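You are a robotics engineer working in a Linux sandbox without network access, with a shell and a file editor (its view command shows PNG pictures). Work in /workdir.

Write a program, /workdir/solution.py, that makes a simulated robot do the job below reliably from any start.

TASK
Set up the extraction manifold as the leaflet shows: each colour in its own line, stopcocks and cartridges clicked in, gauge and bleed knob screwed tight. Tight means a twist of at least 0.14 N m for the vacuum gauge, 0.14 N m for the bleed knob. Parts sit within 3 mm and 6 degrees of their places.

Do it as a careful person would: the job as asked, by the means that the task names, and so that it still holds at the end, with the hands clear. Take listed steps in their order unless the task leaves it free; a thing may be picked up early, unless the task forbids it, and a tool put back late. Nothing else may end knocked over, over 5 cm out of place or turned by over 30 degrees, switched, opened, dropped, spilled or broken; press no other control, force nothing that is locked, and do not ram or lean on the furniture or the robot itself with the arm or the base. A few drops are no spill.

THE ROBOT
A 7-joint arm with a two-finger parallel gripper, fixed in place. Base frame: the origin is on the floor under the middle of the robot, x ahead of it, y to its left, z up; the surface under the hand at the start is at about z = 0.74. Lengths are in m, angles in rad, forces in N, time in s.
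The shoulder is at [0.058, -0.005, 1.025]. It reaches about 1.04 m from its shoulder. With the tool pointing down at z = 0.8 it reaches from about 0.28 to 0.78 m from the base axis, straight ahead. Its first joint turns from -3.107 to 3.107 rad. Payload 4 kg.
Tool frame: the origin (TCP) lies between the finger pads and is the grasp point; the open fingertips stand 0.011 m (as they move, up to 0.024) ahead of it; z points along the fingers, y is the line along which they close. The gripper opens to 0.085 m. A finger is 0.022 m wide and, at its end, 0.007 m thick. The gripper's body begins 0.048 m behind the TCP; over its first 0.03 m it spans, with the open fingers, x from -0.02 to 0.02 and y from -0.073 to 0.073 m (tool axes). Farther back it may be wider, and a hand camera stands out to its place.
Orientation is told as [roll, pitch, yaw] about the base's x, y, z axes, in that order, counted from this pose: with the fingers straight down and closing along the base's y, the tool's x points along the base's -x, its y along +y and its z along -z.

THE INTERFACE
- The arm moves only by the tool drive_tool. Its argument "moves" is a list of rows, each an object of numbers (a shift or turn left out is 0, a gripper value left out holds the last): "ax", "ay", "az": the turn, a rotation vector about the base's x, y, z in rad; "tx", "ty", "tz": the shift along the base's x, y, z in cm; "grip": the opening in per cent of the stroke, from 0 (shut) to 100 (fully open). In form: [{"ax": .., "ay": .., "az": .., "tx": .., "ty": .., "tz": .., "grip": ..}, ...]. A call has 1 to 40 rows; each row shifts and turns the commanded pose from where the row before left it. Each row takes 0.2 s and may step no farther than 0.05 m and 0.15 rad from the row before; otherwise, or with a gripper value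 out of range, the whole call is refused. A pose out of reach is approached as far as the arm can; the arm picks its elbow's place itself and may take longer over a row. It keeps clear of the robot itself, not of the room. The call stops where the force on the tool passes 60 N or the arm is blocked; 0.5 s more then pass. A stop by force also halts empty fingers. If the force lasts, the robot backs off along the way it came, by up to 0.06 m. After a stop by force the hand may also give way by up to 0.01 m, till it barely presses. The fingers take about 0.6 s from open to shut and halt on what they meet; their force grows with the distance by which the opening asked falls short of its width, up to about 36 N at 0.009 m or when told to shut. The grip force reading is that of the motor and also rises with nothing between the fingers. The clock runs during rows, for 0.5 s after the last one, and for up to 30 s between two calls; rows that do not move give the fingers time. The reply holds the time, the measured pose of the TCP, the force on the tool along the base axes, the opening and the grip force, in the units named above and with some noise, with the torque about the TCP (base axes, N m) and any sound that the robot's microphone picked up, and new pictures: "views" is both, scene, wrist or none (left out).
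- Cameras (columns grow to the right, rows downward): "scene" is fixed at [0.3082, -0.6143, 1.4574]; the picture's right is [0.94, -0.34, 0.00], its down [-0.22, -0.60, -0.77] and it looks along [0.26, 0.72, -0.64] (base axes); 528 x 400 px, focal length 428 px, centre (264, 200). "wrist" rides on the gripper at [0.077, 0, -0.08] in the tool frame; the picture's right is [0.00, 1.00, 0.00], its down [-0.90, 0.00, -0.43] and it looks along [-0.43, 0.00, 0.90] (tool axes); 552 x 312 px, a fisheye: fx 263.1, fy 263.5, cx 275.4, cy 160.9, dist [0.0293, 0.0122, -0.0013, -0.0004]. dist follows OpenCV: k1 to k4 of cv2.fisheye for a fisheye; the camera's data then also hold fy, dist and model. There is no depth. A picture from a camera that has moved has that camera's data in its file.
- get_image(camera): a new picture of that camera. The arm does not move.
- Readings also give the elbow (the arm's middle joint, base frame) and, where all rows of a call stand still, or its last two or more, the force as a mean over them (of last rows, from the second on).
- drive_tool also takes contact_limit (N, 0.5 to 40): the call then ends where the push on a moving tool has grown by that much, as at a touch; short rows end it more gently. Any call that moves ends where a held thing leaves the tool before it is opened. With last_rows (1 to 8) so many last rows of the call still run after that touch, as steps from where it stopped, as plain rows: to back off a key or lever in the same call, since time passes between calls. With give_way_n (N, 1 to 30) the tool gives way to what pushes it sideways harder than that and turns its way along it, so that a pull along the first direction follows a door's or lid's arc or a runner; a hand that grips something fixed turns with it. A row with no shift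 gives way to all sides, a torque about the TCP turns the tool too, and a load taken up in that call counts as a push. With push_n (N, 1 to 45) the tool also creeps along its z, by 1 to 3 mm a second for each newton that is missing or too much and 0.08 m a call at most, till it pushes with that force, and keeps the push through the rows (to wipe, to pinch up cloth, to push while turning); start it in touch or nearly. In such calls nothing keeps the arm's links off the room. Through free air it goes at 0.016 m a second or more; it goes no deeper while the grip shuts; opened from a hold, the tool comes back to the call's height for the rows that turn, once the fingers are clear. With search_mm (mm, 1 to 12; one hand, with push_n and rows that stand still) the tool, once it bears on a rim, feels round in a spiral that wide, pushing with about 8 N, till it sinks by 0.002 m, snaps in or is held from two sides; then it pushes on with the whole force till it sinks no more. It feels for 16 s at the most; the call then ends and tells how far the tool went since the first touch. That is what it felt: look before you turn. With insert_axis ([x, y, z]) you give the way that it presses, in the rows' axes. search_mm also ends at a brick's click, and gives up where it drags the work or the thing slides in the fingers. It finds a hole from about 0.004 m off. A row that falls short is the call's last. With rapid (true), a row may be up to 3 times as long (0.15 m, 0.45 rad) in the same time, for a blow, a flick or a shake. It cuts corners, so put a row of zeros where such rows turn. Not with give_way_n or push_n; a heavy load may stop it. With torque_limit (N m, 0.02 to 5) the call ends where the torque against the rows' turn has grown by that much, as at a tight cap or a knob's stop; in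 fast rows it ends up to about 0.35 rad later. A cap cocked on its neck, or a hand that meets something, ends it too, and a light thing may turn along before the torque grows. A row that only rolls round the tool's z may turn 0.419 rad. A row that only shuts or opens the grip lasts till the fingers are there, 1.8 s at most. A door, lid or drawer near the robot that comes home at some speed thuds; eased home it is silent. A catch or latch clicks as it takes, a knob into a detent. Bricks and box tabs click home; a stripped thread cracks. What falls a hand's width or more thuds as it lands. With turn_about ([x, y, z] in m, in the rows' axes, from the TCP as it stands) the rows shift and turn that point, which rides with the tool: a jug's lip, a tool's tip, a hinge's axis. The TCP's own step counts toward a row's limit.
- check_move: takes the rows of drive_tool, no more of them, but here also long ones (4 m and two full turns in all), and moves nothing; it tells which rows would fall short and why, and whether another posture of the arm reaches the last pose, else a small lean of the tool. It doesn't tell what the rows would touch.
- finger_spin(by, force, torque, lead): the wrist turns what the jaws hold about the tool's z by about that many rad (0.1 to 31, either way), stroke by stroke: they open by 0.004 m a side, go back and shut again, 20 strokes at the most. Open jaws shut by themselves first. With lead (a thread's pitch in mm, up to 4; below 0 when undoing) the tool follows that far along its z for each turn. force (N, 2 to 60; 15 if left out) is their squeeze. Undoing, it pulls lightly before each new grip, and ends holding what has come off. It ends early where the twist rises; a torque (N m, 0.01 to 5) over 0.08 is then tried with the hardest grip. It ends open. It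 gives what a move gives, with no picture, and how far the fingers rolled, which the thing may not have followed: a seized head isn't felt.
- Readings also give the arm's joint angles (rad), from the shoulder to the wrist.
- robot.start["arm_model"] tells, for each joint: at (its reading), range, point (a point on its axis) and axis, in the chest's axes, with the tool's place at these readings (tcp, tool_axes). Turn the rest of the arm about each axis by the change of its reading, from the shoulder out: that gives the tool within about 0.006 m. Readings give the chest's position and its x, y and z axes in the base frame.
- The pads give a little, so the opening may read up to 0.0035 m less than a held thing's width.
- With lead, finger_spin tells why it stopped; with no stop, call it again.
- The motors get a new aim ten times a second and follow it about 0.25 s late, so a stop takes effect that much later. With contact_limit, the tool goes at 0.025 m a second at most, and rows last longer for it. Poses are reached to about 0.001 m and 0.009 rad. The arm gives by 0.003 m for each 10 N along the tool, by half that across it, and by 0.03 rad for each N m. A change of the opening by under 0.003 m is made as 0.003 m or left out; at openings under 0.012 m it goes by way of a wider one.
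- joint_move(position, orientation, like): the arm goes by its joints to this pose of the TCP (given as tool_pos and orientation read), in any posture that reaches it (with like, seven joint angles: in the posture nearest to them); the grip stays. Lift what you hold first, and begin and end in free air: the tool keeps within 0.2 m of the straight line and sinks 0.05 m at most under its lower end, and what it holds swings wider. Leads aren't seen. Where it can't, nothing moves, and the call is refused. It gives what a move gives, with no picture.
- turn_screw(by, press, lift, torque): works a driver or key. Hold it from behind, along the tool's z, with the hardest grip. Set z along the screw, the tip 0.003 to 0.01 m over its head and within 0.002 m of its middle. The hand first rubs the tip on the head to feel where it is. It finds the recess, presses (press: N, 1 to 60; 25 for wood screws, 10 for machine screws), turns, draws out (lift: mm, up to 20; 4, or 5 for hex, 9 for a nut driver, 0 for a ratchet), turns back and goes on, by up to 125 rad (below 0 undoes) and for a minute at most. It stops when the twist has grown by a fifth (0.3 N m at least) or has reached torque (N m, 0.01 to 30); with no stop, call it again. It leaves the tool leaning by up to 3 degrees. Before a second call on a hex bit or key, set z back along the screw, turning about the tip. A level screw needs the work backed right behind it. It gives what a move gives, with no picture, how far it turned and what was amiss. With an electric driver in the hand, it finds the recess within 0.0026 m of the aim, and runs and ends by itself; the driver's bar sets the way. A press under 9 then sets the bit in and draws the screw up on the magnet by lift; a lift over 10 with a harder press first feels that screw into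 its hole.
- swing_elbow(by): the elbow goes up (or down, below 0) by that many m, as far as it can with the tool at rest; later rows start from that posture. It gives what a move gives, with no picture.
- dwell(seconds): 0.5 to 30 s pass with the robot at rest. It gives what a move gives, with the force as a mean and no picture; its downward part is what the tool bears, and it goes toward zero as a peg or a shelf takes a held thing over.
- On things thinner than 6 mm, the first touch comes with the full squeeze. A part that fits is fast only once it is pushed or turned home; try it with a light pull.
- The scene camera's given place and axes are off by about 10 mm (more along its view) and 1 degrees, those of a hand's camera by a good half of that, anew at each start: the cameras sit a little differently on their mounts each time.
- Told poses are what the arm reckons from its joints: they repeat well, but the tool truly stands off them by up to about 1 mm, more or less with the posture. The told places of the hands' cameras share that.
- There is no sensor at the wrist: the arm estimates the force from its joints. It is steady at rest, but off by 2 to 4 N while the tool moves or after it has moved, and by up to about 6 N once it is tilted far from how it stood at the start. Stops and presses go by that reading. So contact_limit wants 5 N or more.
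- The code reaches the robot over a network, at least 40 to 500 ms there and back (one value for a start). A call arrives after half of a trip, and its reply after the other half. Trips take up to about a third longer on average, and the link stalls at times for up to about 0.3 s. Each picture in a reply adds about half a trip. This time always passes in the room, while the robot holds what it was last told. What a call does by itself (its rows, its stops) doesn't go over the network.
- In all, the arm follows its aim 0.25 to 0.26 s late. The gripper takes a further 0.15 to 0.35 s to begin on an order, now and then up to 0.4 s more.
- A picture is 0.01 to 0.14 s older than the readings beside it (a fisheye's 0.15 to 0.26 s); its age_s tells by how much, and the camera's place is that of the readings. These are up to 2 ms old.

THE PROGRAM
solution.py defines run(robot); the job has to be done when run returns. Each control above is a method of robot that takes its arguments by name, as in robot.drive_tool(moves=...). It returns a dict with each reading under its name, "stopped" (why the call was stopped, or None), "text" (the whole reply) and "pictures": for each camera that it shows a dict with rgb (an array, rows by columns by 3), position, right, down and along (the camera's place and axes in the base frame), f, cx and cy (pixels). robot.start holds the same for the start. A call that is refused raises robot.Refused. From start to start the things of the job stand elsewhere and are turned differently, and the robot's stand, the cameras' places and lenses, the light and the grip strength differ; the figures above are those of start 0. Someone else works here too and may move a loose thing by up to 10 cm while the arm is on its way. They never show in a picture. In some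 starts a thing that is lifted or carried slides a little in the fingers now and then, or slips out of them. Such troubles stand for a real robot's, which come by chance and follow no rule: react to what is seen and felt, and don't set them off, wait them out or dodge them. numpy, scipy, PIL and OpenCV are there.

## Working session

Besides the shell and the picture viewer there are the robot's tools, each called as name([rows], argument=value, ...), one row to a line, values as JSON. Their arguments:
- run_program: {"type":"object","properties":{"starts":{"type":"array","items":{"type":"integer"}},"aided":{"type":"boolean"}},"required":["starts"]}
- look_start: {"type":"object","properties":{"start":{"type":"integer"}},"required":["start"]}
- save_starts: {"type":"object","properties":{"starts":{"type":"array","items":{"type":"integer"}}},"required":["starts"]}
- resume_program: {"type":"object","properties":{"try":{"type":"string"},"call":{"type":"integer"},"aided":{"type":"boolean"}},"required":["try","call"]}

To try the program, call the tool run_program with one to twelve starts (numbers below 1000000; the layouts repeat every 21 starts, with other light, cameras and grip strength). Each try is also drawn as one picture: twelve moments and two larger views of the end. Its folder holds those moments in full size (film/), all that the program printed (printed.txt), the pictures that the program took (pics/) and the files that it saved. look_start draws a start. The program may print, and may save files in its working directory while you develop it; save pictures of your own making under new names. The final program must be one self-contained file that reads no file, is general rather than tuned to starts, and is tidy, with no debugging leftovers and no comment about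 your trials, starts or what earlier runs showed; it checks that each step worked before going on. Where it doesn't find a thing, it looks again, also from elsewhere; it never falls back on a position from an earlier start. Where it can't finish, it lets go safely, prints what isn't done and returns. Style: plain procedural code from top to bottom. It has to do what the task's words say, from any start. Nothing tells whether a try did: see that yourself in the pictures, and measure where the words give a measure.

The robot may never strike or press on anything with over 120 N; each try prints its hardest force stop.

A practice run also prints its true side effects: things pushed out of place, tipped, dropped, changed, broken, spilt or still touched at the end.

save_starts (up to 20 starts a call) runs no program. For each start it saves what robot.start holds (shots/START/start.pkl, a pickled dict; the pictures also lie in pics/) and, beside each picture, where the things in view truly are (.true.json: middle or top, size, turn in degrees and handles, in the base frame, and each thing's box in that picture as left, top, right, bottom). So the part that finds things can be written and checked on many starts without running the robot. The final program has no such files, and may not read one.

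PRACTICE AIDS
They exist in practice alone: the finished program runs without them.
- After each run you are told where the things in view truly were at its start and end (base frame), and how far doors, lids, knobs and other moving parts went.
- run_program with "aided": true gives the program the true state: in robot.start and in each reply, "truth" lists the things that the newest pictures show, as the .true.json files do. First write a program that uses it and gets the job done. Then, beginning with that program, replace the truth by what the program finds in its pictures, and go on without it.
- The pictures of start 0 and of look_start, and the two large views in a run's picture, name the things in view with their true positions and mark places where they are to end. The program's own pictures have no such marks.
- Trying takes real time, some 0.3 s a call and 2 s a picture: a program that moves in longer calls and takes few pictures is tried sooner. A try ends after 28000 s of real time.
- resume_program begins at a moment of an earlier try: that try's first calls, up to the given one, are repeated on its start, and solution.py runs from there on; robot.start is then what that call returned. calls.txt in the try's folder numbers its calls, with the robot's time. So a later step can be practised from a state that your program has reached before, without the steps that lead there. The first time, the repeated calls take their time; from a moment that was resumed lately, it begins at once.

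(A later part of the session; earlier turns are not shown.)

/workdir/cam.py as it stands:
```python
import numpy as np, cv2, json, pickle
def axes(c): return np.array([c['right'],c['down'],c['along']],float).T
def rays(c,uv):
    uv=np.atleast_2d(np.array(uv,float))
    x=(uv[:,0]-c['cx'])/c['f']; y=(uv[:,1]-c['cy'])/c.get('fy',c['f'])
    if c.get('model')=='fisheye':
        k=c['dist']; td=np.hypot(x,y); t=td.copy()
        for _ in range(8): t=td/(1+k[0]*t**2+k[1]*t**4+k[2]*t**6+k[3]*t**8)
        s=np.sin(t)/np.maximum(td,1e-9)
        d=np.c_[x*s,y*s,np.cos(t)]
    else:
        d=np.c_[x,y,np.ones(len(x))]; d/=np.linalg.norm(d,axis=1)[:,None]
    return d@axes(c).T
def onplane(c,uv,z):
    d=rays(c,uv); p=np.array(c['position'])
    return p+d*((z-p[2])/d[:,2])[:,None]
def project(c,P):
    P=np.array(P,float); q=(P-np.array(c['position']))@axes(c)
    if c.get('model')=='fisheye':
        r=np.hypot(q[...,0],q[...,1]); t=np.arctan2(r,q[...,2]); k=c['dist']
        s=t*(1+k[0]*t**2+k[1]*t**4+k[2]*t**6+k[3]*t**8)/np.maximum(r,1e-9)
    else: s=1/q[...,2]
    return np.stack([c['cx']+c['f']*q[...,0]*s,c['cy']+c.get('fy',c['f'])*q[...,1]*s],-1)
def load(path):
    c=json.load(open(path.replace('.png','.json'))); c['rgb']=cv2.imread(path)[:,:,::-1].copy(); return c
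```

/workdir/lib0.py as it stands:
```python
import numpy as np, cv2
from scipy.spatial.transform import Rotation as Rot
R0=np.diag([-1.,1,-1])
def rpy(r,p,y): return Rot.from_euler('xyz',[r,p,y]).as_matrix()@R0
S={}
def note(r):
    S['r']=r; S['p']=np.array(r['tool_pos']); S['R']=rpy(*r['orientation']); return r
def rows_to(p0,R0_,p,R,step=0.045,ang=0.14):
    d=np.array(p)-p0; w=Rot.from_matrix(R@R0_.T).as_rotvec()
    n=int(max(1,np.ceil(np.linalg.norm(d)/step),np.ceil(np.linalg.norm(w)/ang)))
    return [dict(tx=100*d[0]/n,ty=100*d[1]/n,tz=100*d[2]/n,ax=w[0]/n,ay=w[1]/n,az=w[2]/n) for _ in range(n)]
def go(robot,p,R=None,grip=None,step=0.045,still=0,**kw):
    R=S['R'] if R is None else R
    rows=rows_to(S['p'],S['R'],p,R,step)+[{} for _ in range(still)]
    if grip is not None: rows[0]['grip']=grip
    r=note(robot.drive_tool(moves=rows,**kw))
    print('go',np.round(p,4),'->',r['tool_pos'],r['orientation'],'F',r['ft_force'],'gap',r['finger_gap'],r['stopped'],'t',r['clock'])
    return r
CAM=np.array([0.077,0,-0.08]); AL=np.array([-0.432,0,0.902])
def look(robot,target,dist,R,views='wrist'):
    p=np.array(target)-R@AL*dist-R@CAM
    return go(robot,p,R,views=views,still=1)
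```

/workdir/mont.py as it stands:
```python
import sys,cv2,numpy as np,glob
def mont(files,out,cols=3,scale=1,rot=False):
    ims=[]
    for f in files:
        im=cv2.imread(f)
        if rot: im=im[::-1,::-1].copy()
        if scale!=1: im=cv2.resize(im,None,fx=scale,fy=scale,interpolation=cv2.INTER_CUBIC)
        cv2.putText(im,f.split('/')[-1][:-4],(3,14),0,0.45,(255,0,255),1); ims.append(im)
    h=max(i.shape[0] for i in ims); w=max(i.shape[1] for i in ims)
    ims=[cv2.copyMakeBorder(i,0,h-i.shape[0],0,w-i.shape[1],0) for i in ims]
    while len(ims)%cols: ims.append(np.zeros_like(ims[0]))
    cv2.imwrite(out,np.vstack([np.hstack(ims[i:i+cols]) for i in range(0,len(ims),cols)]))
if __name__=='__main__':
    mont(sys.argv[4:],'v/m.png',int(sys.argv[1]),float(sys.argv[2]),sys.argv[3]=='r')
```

View /workdir/v/m.png

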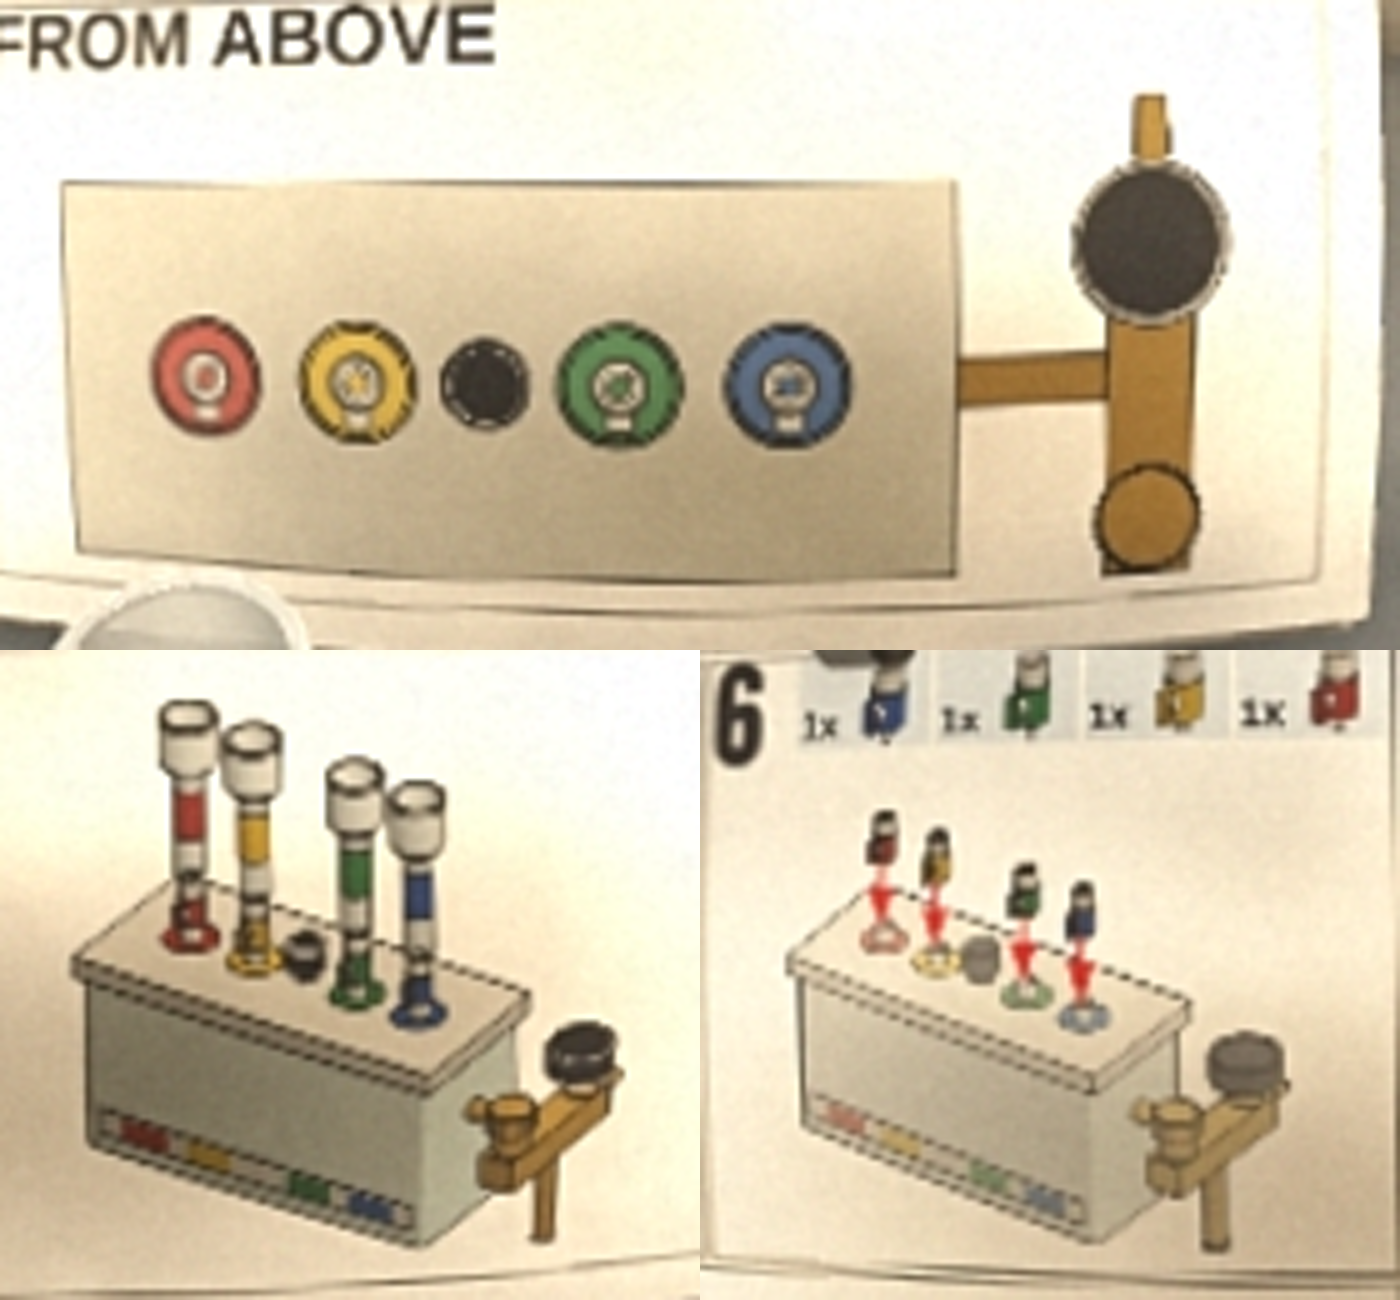

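```bash
cd /workdir; python3 -c "
from cam import *
d=pickle.load(open('shots/12/start.pkl','rb'));c=d['pictures']['scene']
print(onplane(c,np.array([[762-528,262],[808-528,275]]),0.76)); print(onplane(c,np.array([[845-528,278],[765-528,243]]),0.75)); print(onplane(c,np.array([[810-528,218]]),0.82))
"
cat > ex.py <<'E'
def run(robot):
    note(robot.start)
    def L(t,d,pitch,yaw=0):
        R=rpy(0,pitch,yaw)
        p=np.array(t)-R@AL*d-R@CAM
        up=S['p'].copy(); h=max(0.95,p[2],up[2]) if np.linalg.norm((p-up)[:2])>0.06 else None
        if h:
            if up[2]<h-0.001: go(robot,[up[0],up[1],h])
            if p[2]<h-0.001: go(robot,[p[0],p[1],h],R)
        r=go(robot,p,R,views='wrist',still=2)
        print('   truth',[(x['name'],x['centre']) for x in r.get('truth',[])])
    # carrier
    L([0.388,0.322,0.79],0.2,0.3,0)
    L([0.388,0.322,0.78],0.2,-0.6,1.6)
    L([0.388,0.322,0.78],0.2,0,1.6)
    # lid
    L([0.394,0.138,0.76],0.18,0.3,0)
    L([0.394,0.138,0.76],0.18,-0.4,0)
    # chamber
    L([0.571,0.087,0.8],0.22,0.3,0)
    L([0.571,0.087,0.8],0.22,-0.5,0)
    L([0.58,-0.04,0.82],0.16,0.3,0)
    L([0.58,-0.04,0.81],0.16,-0.6,1.5)
    # rack
    L([0.62,0.36,0.79],0.18,0.3,0)
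    L([0.62,0.36,0.79],0.18,-0.5,0)
    # small
    L([0.50,-0.26,0.746],0.15,0.2,0)
    L([0.50,-0.26,0.746],0.15,-0.3,1.5)
    L([0.406,-0.2,0.764],0.15,-0.4,1.5)
    L([0.43,-0.1,0.76],0.15,-0.5,0.5)
    L([0.53,-0.15,0.76],0.15,-0.6,0)
    L([0.61,-0.2,0.75],0.16,0.2,0)
    go(robot,[0.5,-0.1,1.0],rpy(0,0,0))
E
cat lib0.py ex.py > solution.py
```

```text
[[ 0.42243697 -0.06799367  0.76      ]
 [ 0.5060464  -0.14573674  0.76      ]]
[[ 0.58489999 -0.17658733  0.75      ]
 [ 0.45373567  0.00114746  0.75      ]]
[[ 0.55972454 -0.02766948  0.82      ]]
```

run_program(starts=[12])

```text
start 12: the program ran to its end; ended at 90 s after 43 calls; force stops 0; side effects: none; picture: runs/004_start12/film.png
truly, at the start (base frame, m): glass vacuum chamber middle [0.571, 0.087, 0.794], turned -87.0 degrees; tube carrier middle [0.388, 0.322, 0.783], turned -175.0 degrees; chamber lid middle [0.394, 0.138, 0.76], turned -106.0 degrees; collection tube middle [0.645, 0.336, 0.784], turned -84.0 degrees; sample cup middle [0.406, -0.2, 0.764], turned 138.0 degrees; collection tube middle [0.636, 0.428, 0.784], turned -84.0 degrees; sample cup middle [0.69, -0.212, 0.764], turned 96.0 degrees; collection tube middle [0.65, 0.291, 0.784], turned -84.0 degrees; sample cup middle [0.632, -0.33, 0.764], turned -104.0 degrees; collection tube middle [0.641, 0.382, 0.784], turned -84.0 degrees; sample cup middle [0.383, -0.312, 0.764], turned 156.0 degrees; stopcock middle [0.523, -0.257, 0.746], turned -150.0 degrees; sorbent cartridge middle [0.602, 0.286, 0.779], turned -84.0 degrees; stopcock middle [0.694, -0.089, 0.746], turned 36.0 degrees; sorbent cartridge middle [0.597, 0.332, 0.779], turned -84.0 degrees; stopcock middle [0.484, -0.268, 0.746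], turned 55.0 degrees
truly, at the end (base frame, m): glass vacuum chamber middle [0.571, 0.087, 0.794], turned -87.0 degrees; tube carrier middle [0.388, 0.322, 0.783], turned -175.0 degrees; chamber lid middle [0.394, 0.138, 0.76], turned -106.0 degrees; collection tube middle [0.645, 0.336, 0.784], turned -84.0 degrees; sample cup middle [0.406, -0.2, 0.764], turned 138.0 degrees; collection tube middle [0.636, 0.428, 0.784], turned -84.0 degrees; sample cup middle [0.69, -0.212, 0.764], turned 96.0 degrees; collection tube middle [0.65, 0.291, 0.784], turned -84.0 degrees; sample cup middle [0.632, -0.33, 0.764], turned -104.0 degrees; collection tube middle [0.641, 0.382, 0.784], turned -84.0 degrees; sample cup middle [0.383, -0.312, 0.764], turned 156.0 degrees; stopcock middle [0.523, -0.257, 0.746], turned -150.0 degrees; sorbent cartridge middle [0.602, 0.286, 0.779], turned -84.0 degrees; stopcock middle [0.694, -0.089, 0.746], turned 36.0 degrees; sorbent cartridge middle [0.597, 0.332, 0.779], turned -84.0 degrees; stopcock middle [0.484, -0.268, 0.746], turned 55.0 degrees
[0.6343 0.2811 0.95  ] -> [0.6341, 0.2807, 0.9498] [0.066, 0.225, 0.132] F [-0.7, 1.5, 0.6] gap 0.0853 None t 50.8
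go [0.5798 0.36   0.95  ] -> [0.5807, 0.3592, 0.9502] [-0.006, -0.49, 0.002] F [-1.0, 0.4, -0.1] gap 0.0853 None t 53.2
go [0.5798 0.36   0.8619] -> [0.5792, 0.3609, 0.8621] [0.0, -0.499, -0.002] F [-0.4, -0.4, 0.7] gap 0.0853 None t 54.9
   truth []
go [0.5792 0.3609 0.95  ] -> [0.579, 0.361, 0.9504] [0.002, -0.499, -0.002] F [-0.3, -0.2, 0.2] gap 0.0853 None t 56.5
go [ 0.5229 -0.26    0.95  ] -> [0.5235, -0.2599, 0.9495] [0.002, 0.197, 0.002] F [-0.2, -0.1, -0.2] gap 0.0853 None t 61.0
go [ 0.5229 -0.26    0.7978] -> [0.523, -0.261, 0.7988] [0.002, 0.197, 0.002] F [-0.6, 0.4, -0.1] gap 0.0853 None t 63.8
   truth []
go [ 0.4997 -0.2647  0.8024] -> [0.5191, -0.2609, 0.7988] [0.054, 0.119, 0.269] F [-0.9, 0.4, 0.0] gap 0.0853 None t 65.8
   truth []
go [ 0.5191 -0.2609  0.95  ] -> [0.5178, -0.2593, 0.8936] [0.048, 0.115, 0.26] F [-0.5, -0.5, 1.1] gap 0.0853 None t 67.4
go [ 0.4053 -0.2103  0.95  ] -> [0.5148, -0.258, 0.8939] [0.049, 0.115, 0.269] F [-0.2, -0.2, 1.0] gap 0.0853 None t 68.5
go [ 0.4053 -0.2103  0.8197] -> [0.5131, -0.2564, 0.8931] [0.051, 0.103, 0.277] F [-0.4, -0.8, 0.4] gap 0.0853 None t 69.5
   truth []
go [ 0.5131 -0.2564  0.95  ] -> [0.5117, -0.2548, 0.9209] [0.047, 0.101, 0.276] F [-0.1, -0.1, 0.4] gap 0.0853 None t 71.0
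go [ 0.4161 -0.1076  0.95  ] -> [0.4157, -0.1084, 0.9501] [0.0, -0.501, 0.497] F [-1.1, -0.8, -0.3] gap 0.0853 None t 73.1
go [ 0.4161 -0.1076  0.8144] -> [0.4166, -0.1068, 0.8142] [0.002, -0.501, 0.499] F [-0.6, 0.4, 0.5] gap 0.0853 None t 75.1
   truth []
go [ 0.4166 -0.1068  0.95  ] -> [0.4168, -0.107, 0.9502] [0.0, -0.501, 0.499] F [-2.5, 0.1, 0.2] gap 0.0853 None t 77.1
go [ 0.5088 -0.15    0.95  ] -> [0.5084, -0.15, 0.9496] [0.003, -0.593, 0.0] F [-1.3, 1.0, -0.4] gap 0.0853 None t 78.8
go [ 0.5088 -0.15    0.8125] -> [0.5094, -0.1497, 0.8121] [0.0, -0.602, 0.002] F [-0.4, -0.3, 1.3] gap 0.0853 None t 80.8
   truth []
go [ 0.5094 -0.1497  0.95  ] -> [0.5087, -0.15, 0.9504] [-0.002, -0.602, 0.002] F [-0.6, -0.2, -0.7] gap 0.0853 None t 83.0
go [ 0.6305 -0.2     0.95  ] -> [0.631, -0.1995, 0.9492] [0.0, 0.199, -0.003] F [-0.7, 0.4, 0.2] gap 0.0853 None t 85.7
go [ 0.6305 -0.2     0.8115] -> [0.6303, -0.2003, 0.8112] [-0.002, 0.199, 0.005] F [-0.7, 0.0, 0.5] gap 0.0853 None t 87.8
   truth []
go [ 0.5 -0.1  1. ] -> [0.5001, -0.1002, 1.0008] [0.0, -0.003, 0.0] F [-0.7, -0.1, 1.2] gap 0.0853 None t 90.1
```

```bash
cd /workdir; grep -v truth runs/004_start12/printed.txt | cut -c1-130 | head -30; ls runs/004_start12/pics/*.png | xargs -n1 basename | tr '\n' ' '; python3 mont.py 3 1 r $(ls runs/004_start12/pics/*wrist.png | tail -n +2)
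```

```text
go [0.4087 0.322  1.1156] -> [0.4088, 0.3218, 1.1155] [-0.004, 0.295, -0.005] F [-0.7, -0.8, -0.1] gap 0.0853 None t 1.3
go [0.4087 0.322  0.8887] -> [0.4087, 0.3221, 0.8887] [0.005, 0.304, 0.004] F [-1.7, 0.5, 0.5] gap 0.0853 None t 3.8
go [0.4087 0.3221 0.95  ] -> [0.4081, 0.322, 0.9502] [0.005, 0.304, 0.004] F [-0.8, 1.2, 0.3] gap 0.0853 None t 5.4
go [0.3899 0.2576 0.95  ] -> [0.3899, 0.2572, 0.9501] [0.004, -0.602, 1.595] F [-1.2, 0.4, -0.2] gap 0.0853 None t 9.9
go [0.3899 0.2576 0.8576] -> [0.3904, 0.2569, 0.8576] [-0.003, -0.597, 1.602] F [-1.8, 1.1, 0.6] gap 0.0853 None t 12.5
go [0.3883 0.3126 0.8804] -> [0.3886, 0.3132, 0.8807] [0.004, -0.002, 1.601] F [-1.8, -0.6, 0.6] gap 0.0853 None t 15.0
go [0.3886 0.3132 0.95  ] -> [0.3881, 0.3127, 0.9506] [0.004, -0.004, 1.602] F [-0.7, -0.6, -0.1] gap 0.0853 None t 16.5
go [0.4176 0.138  0.95  ] -> [0.4186, 0.137, 0.9483] [-0.003, 0.307, 0.0] F [-1.4, 0.0, -0.2] gap 0.0853 None t 19.8
go [0.4176 0.138  0.8389] -> [0.4172, 0.1379, 0.8391] [-0.005, 0.3, 0.002] F [0.0, 0.9, -0.5] gap 0.0853 None t 21.6
go [0.3612 0.138  0.8356] -> [0.3621, 0.138, 0.8358] [0.007, -0.402, 0.0] F [-0.6, 0.9, 1.1] gap 0.0853 None t 24.4
go [0.3621 0.138  0.95  ] -> [0.3622, 0.1382, 0.95] [0.009, -0.402, 0.0] F [-0.8, 0.2, 0.0] gap 0.0853 None t 26.0
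go [0.5888 0.087  0.95  ] -> [0.5883, 0.0878, 0.949] [-0.002, 0.306, 0.004] F [-1.7, 1.5, -0.9] gap 0.0853 None t 28.3
go [0.5888 0.087  0.9185] -> [0.589, 0.0868, 0.9195] [-0.003, 0.293, -0.007] F [-1.0, 0.5, -0.7] gap 0.0853 None t 29.8
go [0.589  0.0868 0.95  ] -> [0.589, 0.0863, 0.9503] [-0.002, 0.291, -0.007] F [-0.2, 0.0, -0.7] gap 0.0853 None t 31.1
go [0.4984 0.087  0.95  ] -> [0.4977, 0.0875, 0.9493] [-0.002, -0.497, 0.002] F [-0.5, 0.7, 0.0] gap 0.0853 None t 33.2
go [0.4984 0.087  0.8953] -> [0.4989, 0.0867, 0.895] [0.0, -0.496, 0.002] F [-1.5, 1.0, 1.1] gap 0.0853 None t 34.9
go [0.4989 0.0867 0.95  ] -> [0.4992, 0.0865, 0.95] [0.0, -0.497, 0.002] F [-0.9, 0.7, 0.3] gap 0.0853 None t 36.4
go [ 0.6065 -0.04    0.95  ] -> [0.6063, -0.0398, 0.9502] [0.004, 0.299, -0.005] F [-1.9, 0.9, 0.9] gap 0.0853 None t 38.6
go [ 0.6065 -0.04    0.8791] -> [0.6066, -0.0402, 0.8789] [-0.005, 0.299, 0.002] F [-0.8, 0.6, 0.2] gap 0.0853 None t 40.4
go [ 0.5779 -0.0697  0.8675] -> [0.594, -0.0522, 0.8743] [0.17, -0.078, 0.627] F [-1.7, 0.8, 0.9] gap 0.0853 None t 43.2
go [ 0.594  -0.0522  0.95  ] -> [0.5927, -0.0515, 0.9497] [0.162, -0.079, 0.616] F [-1.7, 0.6, 1.0] gap 0.0853 None t 44.8
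go [0.6436 0.36   0.95  ] -> [0.6338, 0.2727, 0.95] [0.064, 0.232, 0.148] F [-0.5, 0.9, -0.6] gap 0.0853 None t 47.6
go [0.6436 0.36   0.8689] -> [0.6343, 0.2811, 0.9418] [0.059, 0.232, 0.131] F [-0.3, 1.0, 0.5] gap 0.0853 None t 48.9
go [0.6343 0.2811 0.95  ] -> [0.6341, 0.2807, 0.9498] [0.066, 0.225, 0.132] F [-0.7, 1.5, 0.6] gap 0.0853 None t 50.8
go [0.5798 0.36   0.95  ] -> [0.5807, 0.3592, 0.9502] [-0.006, -0.49, 0.002] F [-1.0, 0.4, -0.1] gap 0.0853 None t 53.2
go [0.5798 0.36   0.8619] -> [0.5792, 0.3609, 0.8621] [0.0, -0.499, -0.002] F [-0.4, -0.4, 0.7] gap 0.0853 None t 54.9
go [0.5792 0.3609 0.95  ] -> [0.579, 0.361, 0.9504] [0.002, -0.499, -0.002] F [-0.3, -0.2, 0.2] gap 0.0853 None t 56.5
go [ 0.5229 -0.26    0.95  ] -> [0.5235, -0.2599, 0.9495] [0.002, 0.197, 0.002] F [-0.2, -0.1, -0.2] gap 0.0853 None t 61.0
go [ 0.5229 -0.26    0.7978] -> [0.523, -0.261, 0.7988] [0.002, 0.197, 0.002] F [-0.6, 0.4, -0.1] gap 0.0853 None t 63.8
go [ 0.4997 -0.2647  0.8024] -> [0.5191, -0.2609, 0.7988] [0.054, 0.119, 0.269] F [-0.9, 0.4, 0.0] gap 0.0853 None t 65.8
000_scene.png 000_wrist.png 002_wrist.png 006_wrist.png 008_wrist.png 012_wrist.png 013_wrist.png 017_wrist.png 021_wrist.png 025_wrist.png 026_wrist.png 030_wrist.png 034_wrist.png 039_wrist.png 040_wrist.png 044_wrist.png 048_wrist.png 052_wrist.png 056_wrist.png 
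```

View /workdir/v/m.png

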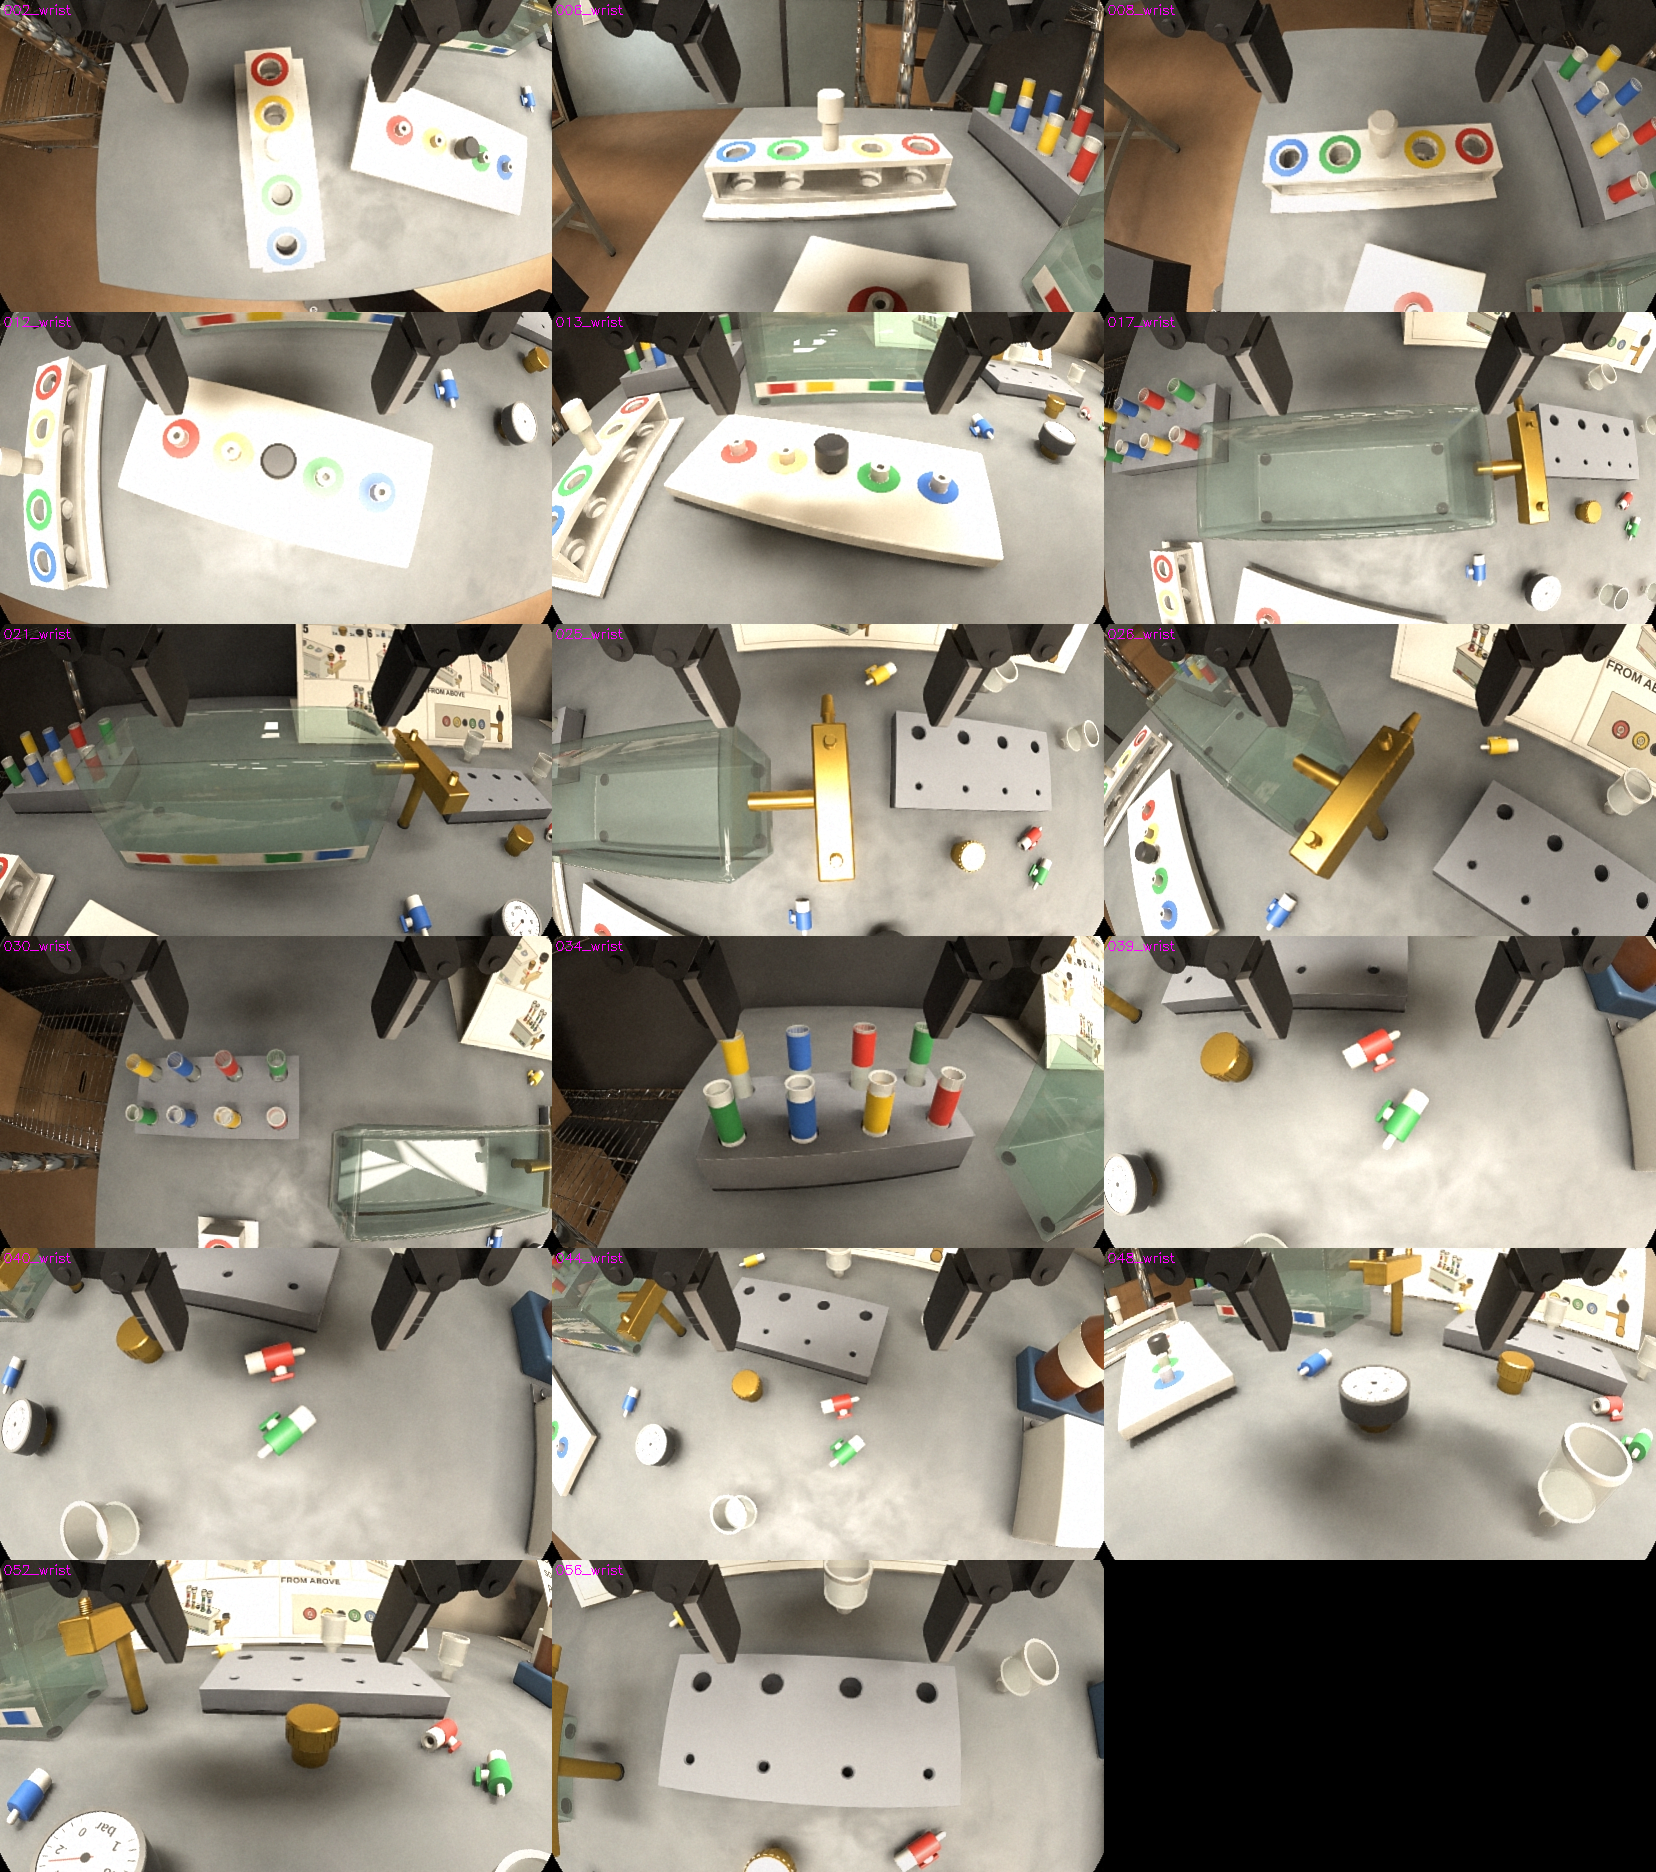

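```bash
cd /workdir
python3 -c "
import pickle,numpy as np
from scipy.spatial.transform import Rotation as Rot
np.set_printoptions(precision=4,suppress=True)
for s in (0,1,12):
    d=pickle.load(open(f'shots/{s}/start.pkl','rb')); m=d['arm_model']
    P=np.array(m['point']);A=np.array(m['axis']);A/=np.linalg.norm(A,axis=1)[:,None];tcp=np.array(m['tcp']);T=np.array(m['tool_axes']).T
    for i in range(7):
        R=Rot.from_rotvec(-A[i]*m['at'][i]).as_matrix(); o=P[i].copy()
        P[i+1:]=(P[i+1:]-o)@R.T+o; A[i+1:]=A[i+1:]@R.T; tcp=R@(tcp-o)+o; T=R@T
    print(np.c_[P,A],tcp,T)
"

```

```text
[[ 0.06    0.     -0.1284  0.      0.      1.    ]
 [ 0.06   -0.0054  0.     -0.      1.      0.    ]
 [ 0.06   -0.0118  0.2104  0.0001 -0.     -1.    ]
 [ 0.06   -0.0054  0.4207  0.      1.     -0.    ]
 [ 0.0599  0.0011  0.6292  0.0001 -0.     -1.    ]
 [ 0.0599  0.0012  0.7351  0.0001  1.     -0.    ]
 [ 0.0599  0.0013  0.9026  0.      0.     -1.    ]] [0.0599 0.0013 1.0446] [[-1.     -0.0002 -0.    ]
 [ 0.0002 -1.     -0.    ]
 [ 0.     -0.      1.    ]]
[[ 0.06    0.     -0.1284  0.      0.      1.    ]
 [ 0.06   -0.0053  0.      0.      1.      0.    ]
 [ 0.06   -0.0118  0.2104 -0.     -0.     -1.    ]
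 [ 0.06   -0.0053  0.4207  0.      1.      0.    ]
 [ 0.0601  0.001   0.6291  0.      0.     -1.    ]
 [ 0.0601  0.0012  0.7351  0.      1.      0.    ]
 [ 0.0601  0.0014  0.9025 -0.      0.     -1.    ]] [0.0601 0.0014 1.0446] [[-1. -0.  0.]
 [ 0. -1. -0.]
 [ 0. -0.  1.]]
[[ 0.06    0.     -0.1284  0.      0.      1.    ]
 [ 0.06   -0.0054 -0.     -0.      1.      0.    ]
 [ 0.06   -0.0118  0.2104 -0.0001  0.0001 -1.    ]
 [ 0.0601 -0.0054  0.4207 -0.      1.      0.    ]
 [ 0.0601  0.001   0.6291 -0.0002  0.0001 -1.    ]
 [ 0.0601  0.0012  0.7351 -0.      1.      0.0001]
 [ 0.0601  0.0013  0.9026 -0.0003  0.0001 -1.    ]] [0.0601 0.0013 1.0446] [[-1.     -0.0001  0.0003]
 [ 0.0001 -1.     -0.0001]
 [ 0.0003 -0.0001  1.    ]]
```

```bash
cd /workdir; cat > lib1.py <<'E'
import numpy as np, cv2
from scipy.spatial.transform import Rotation as Rot
np.set_printoptions(precision=4,suppress=True,linewidth=160)
DOWN=np.diag([-1.,1,-1]); UP=np.array([0,0,1.])
SHOULDER=np.array([0.06,0,1.0248]); UPPER,FORE,HAND=0.4207,0.3144,0.3095
S={}
def rz(a): return Rot.from_rotvec([0,0,a]).as_matrix()
def ry(a): return Rot.from_rotvec([0,a,0]).as_matrix()
def wrap(a): return (a+np.pi)%(2*np.pi)-np.pi
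def attitude(yaw,pitch=0.,roll=0.): return rz(yaw)@Rot.from_rotvec([roll,pitch,0]).as_matrix()@DOWN
def angles(R):
    q=Rot.from_matrix(R@DOWN).as_quat(); yaw=wrap(2*np.arctan2(q[2],q[3]))
    t=Rot.from_matrix(rz(-yaw)@R@DOWN).as_rotvec()
    return np.array([yaw,t[1],t[0]])
def joints_for(p,R):
    w=np.asarray(p)-HAND*R[:,2]-SHOULDER; d=np.linalg.norm(w)
    c=np.clip((d*d-UPPER**2-FORE**2)/(2*UPPER*FORE),-1,1); j4=np.arccos(c)
    j1=np.arctan2(w[1],w[0]); j2=np.arctan2(np.hypot(w[0],w[1]),w[2])-np.arctan2(FORE*np.sin(j4),UPPER+FORE*c)
    M=(rz(j1)@ry(j2+j4)).T@R@rz(np.pi)
    return np.array([j1,j2,0,j4,-np.arctan2(M[1,2],M[0,2]),np.arccos(np.clip(M[2,2],-1,1)),-np.arctan2(M[2,1],-M[2,0])])
def note(r):
    S['r']=r; S['p']=np.array(r['tool_pos']); S['R']=Rot.from_euler('xyz',r['orientation']).as_matrix()@DOWN; S['q']=np.array(r['joint angles']); return r
def path(p0,Ra,j7,p1,Rb,step=0.045,ang=0.14):
    a,b=angles(Ra),angles(Rb)
    turn=wrap(b[0]-a[0]); want=joints_for(p1,Rb)[6]-j7
    turn+=2*np.pi*np.round((-want-turn)/(2*np.pi))
    d=np.array([turn,b[1]-a[1],b[2]-a[2]])
    n=int(max(1,np.ceil(np.linalg.norm(p1-p0)/step),np.ceil((abs(d[0])+np.hypot(d[1],d[2]))/ang)))
    rows=[];last=Ra
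    for i in range(1,n+1):
        R=attitude(*(a+d*i/n)); w=Rot.from_matrix(R@last.T).as_rotvec(); last=R; t=100*(p1-p0)/n
        rows.append(dict(tx=t[0],ty=t[1],tz=t[2],ax=w[0],ay=w[1],az=w[2]))
    return rows
def go(robot,p,R=None,grip=None,step=0.045,still=0,**kw):
    R=S['R'] if R is None else R; p=np.array(p,float)
    rows=path(S['p'],S['R'],S['q'][6],p,R,step)+[{} for _ in range(still)]
    if grip is not None: rows[0]['grip']=float(np.clip(grip/0.0853*100,0,100))
    while len(rows)>40:
        note(robot.drive_tool(moves=rows[:30])); rows=rows[30:]
    r=note(robot.drive_tool(moves=rows,**kw))
    print('go',p,'err mm',((S['p']-p)*1000).round(1),'mrad',(Rot.from_matrix(S['R']@R.T).as_rotvec()*1000).round(),'q',S['q'].round(2),'F',r['ft_force'],'gap',r['finger_gap'],r['stopped'] or '',r.get('sound',''),'t',r['clock'])
    return r
CAM=np.array([0.077,0,-0.08]); AL=np.array([-0.432,0,0.902])
def view(robot,t,d,yaw,pitch=0.,safe=0.93):
    R=attitude(yaw,pitch); p=np.array(t)-R@AL*d-R@CAM
    up=S['p'].copy(); h=max(safe,p[2],up[2]) if np.linalg.norm((p-up)[:2])>0.06 else None
    if h:
        if up[2]<h-0.001: go(robot,[up[0],up[1],h])
        if p[2]<h-0.001: go(robot,[p[0],p[1],h],R)
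    return go(robot,p,R,views='wrist',still=1)
E
cat > ex.py <<'E'
def run(robot):
    note(robot.start)
    print(S['q'],joints_for(S['p'],S['R']))
    R=attitude(np.pi/2); p=np.array([0.5,0,1.05])
    r=note(robot.joint_move(position=list(p),orientation=[0,0,np.pi/2],like=list(joints_for(p,R))))
    print(r['text'],joints_for(p,R))
    for k in range(3): go(robot,p,R)
    for k in range(2):
        r=note(robot.drive_tool(moves=[{}])); print(r['tool_pos'],r['orientation'])
    for k in range(5):
        r=note(robot.drive_tool(moves=[{'tx':0.03}])); print(r['tool_pos'],r['orientation'])
    B=[0.60,-0.19,0.76]
    for yaw,pitch,d in [(0.2,0.0,0.2),(0.2,0.4,0.17),(1.2,0.4,0.2),(1.6,-0.1,0.2),(2.6,0.3,0.22),(-2.6,0.5,0.22),(-1.6,0.3,0.2),(-1.0,-0.2,0.2)]:
        view(robot,B,d,yaw,pitch)
    B=[0.39,0.2,0.77]
    for yaw,pitch,d in [(-0.6,0.0,0.24),(-1.6,0.1,0.22),(3.14,0.1,0.22),(1.6,0.1,0.24)]:
        view(robot,B,d,yaw,pitch)
    B=[0.575,-0.03,0.82]
    for yaw,pitch,d in [(1.6,0.1,0.14),(3.14,0.4,0.14),(-1.6,0.1,0.14),(-0.3,-0.3,0.14)]:
        view(robot,B,d,yaw,pitch)
    B=[0.50,-0.26,0.746]
    for yaw,pitch,d in [(-1.0,0.4,0.135),(-2.5,0.0,0.135),(1.5,-0.3,0.135)]:
        view(robot,B,d,yaw,pitch)
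    go(robot,[0.5,-0.1,1.0],attitude(1.5))
E
cat lib1.py ex.py > solution.py
```

```text
(no output)
```

run_program(starts=[12], aided=true)

```text
start 12: the program ran to its end; ended at 115 s after 79 calls; force stops 0; side effects: none; picture: runs/005_start12/film.png
truly, at the start (base frame, m): glass vacuum chamber middle [0.571, 0.087, 0.794], turned -87.0 degrees; tube carrier middle [0.388, 0.322, 0.783], turned -175.0 degrees; chamber lid middle [0.394, 0.138, 0.76], turned -106.0 degrees; collection tube middle [0.645, 0.336, 0.784], turned -84.0 degrees; sample cup middle [0.406, -0.2, 0.764], turned 138.0 degrees; collection tube middle [0.636, 0.428, 0.784], turned -84.0 degrees; sample cup middle [0.69, -0.212, 0.764], turned 96.0 degrees; collection tube middle [0.65, 0.291, 0.784], turned -84.0 degrees; sample cup middle [0.632, -0.33, 0.764], turned -104.0 degrees; collection tube middle [0.641, 0.382, 0.784], turned -84.0 degrees; sample cup middle [0.383, -0.312, 0.764], turned 156.0 degrees; stopcock middle [0.523, -0.257, 0.746], turned -150.0 degrees; sorbent cartridge middle [0.602, 0.286, 0.779], turned -84.0 degrees; stopcock middle [0.694, -0.089, 0.746], turned 36.0 degrees; sorbent cartridge middle [0.597, 0.332, 0.779], turned -84.0 degrees; stopcock middle [0.484, -0.268, 0.746], turned 55.0 degrees
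truly, at the end (base frame, m): glass vacuum chamber middle [0.571, 0.087, 0.794], turned -87.0 degrees; tube carrier middle [0.388, 0.322, 0.783], turned -175.0 degrees; chamber lid middle [0.394, 0.138, 0.76], turned -106.0 degrees; sample cup middle [0.406, -0.2, 0.764], turned 138.0 degrees; sample cup middle [0.69, -0.212, 0.764], turned 96.0 degrees; sample cup middle [0.632, -0.33, 0.764], turned -104.0 degrees; sample cup middle [0.383, -0.312, 0.764], turned 156.0 degrees; stopcock middle [0.523, -0.257, 0.746], turned -150.0 degrees; sorbent cartridge middle [0.602, 0.286, 0.779], turned -84.0 degrees; stopcock middle [0.694, -0.089, 0.746], turned 36.0 degrees; sorbent cartridge middle [0.597, 0.332, 0.779], turned -84.0 degrees; stopcock middle [0.484, -0.268, 0.746], turned 55.0 degrees; sorbent cartridge middle [0.588, 0.423, 0.779], turned -84.0 degrees; stopcock middle [0.464, -0.014, 0.746], turned 92.0 degrees; sorbent cartridge middle [0.593, 0.378, 0.779], turned -84.0 degrees; vacuum gauge middle [0.432, -0.092, 0.754], turned 80.0 degrees
3   t 84.5
go [ 0.5744 -0.051   0.93  ] err mm [ -50.8 -122.   -61.8] mrad [251. -67. 298.] q [ 0.1   1.32  1.68  1.47 -1.4   2.05 -3.06] F [-0.7, 1.6, 0.9] gap 0.0853   t 86.6
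go [ 0.5744 -0.051   0.8644] err mm [ -51.7 -121.7    3.1] mrad [258. -75. 281.] q [ 0.1   1.31  1.67  1.48 -1.4   2.05 -3.06] F [-1.2, 1.7, 1.5] gap 0.0853   t 88.8
go [ 0.5227 -0.1727  0.93  ] err mm [ -2.5   0.5 -61.9] mrad [ -3.  -5. -15.] q [ 0.1   1.31  1.68  1.5  -1.4   2.04 -3.06] F [-0.9, 0.9, 0.5] gap 0.0853   t 91.2
go [ 0.577  -0.0306  0.93  ] err mm [ -58.6 -140.8  -61.7] mrad [ 568.  366. -986.] q [ 0.11  1.32  1.69  1.52 -1.41  2.05 -3.06] F [-0.5, 1.2, 0.9] gap 0.0853   t 93.3
go [ 0.577  -0.0306  0.8691] err mm [ -60.9 -138.6   -0.2] mrad [  574.   352. -1002.] q [ 0.12  1.31  1.7   1.55 -1.41  2.04 -3.06] F [0.2, 1.0, 1.5] gap 0.0853   t 95.5
go [ 0.5161 -0.1692  0.93  ] err mm [ -1.2  -1.  -61. ] mrad [-1.  1. -9.] q [ 0.12  1.31  1.7   1.56 -1.41  2.04 -3.06] F [0.2, 0.8, 1.5] gap 0.0853   t 97.9
go [ 0.5181 -0.2882  0.93  ] err mm [ -5.5 118.6 -61.3] mrad [ -20. -146. -407.] q [ 0.12  1.32  1.71  1.58 -1.42  2.04 -3.06] F [-0.1, 0.1, 0.6] gap 0.0853   t 100.1
go [ 0.5181 -0.2882  0.7772] err mm [ -7.1 117.6  91.2] mrad [ -19. -144. -415.] q [ 0.12  1.32  1.71  1.59 -1.41  2.04 -3.06] F [-0.2, 0.4, 0.8] gap 0.0853   t 102.2
go [ 0.511  -0.1706  0.93  ] err mm [ -1.3   0.  -62.4] mrad [ -4.  -7. -18.] q [ 0.12  1.32  1.71  1.61 -1.42  2.04 -3.06] F [-0.1, 0.7, 0.8] gap 0.0853   t 104.5
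go [ 0.485  -0.2712  0.93  ] err mm [ 23.2  99.6 -62.7] mrad [ 265. -269. 1065.] q [ 0.12  1.33  1.72  1.62 -1.43  2.05 -3.06] F [-0.1, 0.6, 0.7] gap 0.0853   t 106.7
go [ 0.485  -0.2712  0.7878] err mm [ 22.2 100.   80.1] mrad [ 260. -272. 1058.] q [ 0.12  1.32  1.73  1.63 -1.43  2.05 -3.06] F [-0.5, 0.1, 0.5] gap 0.0853   t 108.8
go [ 0.5072 -0.1712  0.93  ] err mm [ -1.9   0.9 -61.8] mrad [-0. -0. -9.] q [ 0.12  1.32  1.73  1.64 -1.43  2.05 -3.06] F [-0.4, 0.4, 0.4] gap 0.0853   t 111.2
go [ 0.5004 -0.2545  0.93  ] err mm [  4.9  84.2 -61.7] mrad [  186.   914. -2784.] q [ 0.12  1.32  1.73  1.64 -1.43  2.05 -3.07] F [-0.4, 0.3, 0.3] gap 0.0853   t 112.3
go [ 0.5004 -0.2545  0.7914] err mm [ 2.9 83.9 77.8] mrad [  195.   905. -2791.] q [ 0.13  1.32  1.73  1.66 -1.43  2.04 -3.06] F [-0.6, 0.1, -0.1] gap 0.0853   t 113.4
go [ 0.5 -0.1  1. ] err mm [   2.6  -70.3 -130.6] mrad [  208.   478. -2909.] q [ 0.13  1.32  1.74  1.66 -1.42  2.04 -3.06] F [-0.9, 0.2, 0.2] gap 0.0853   t 114.7
```

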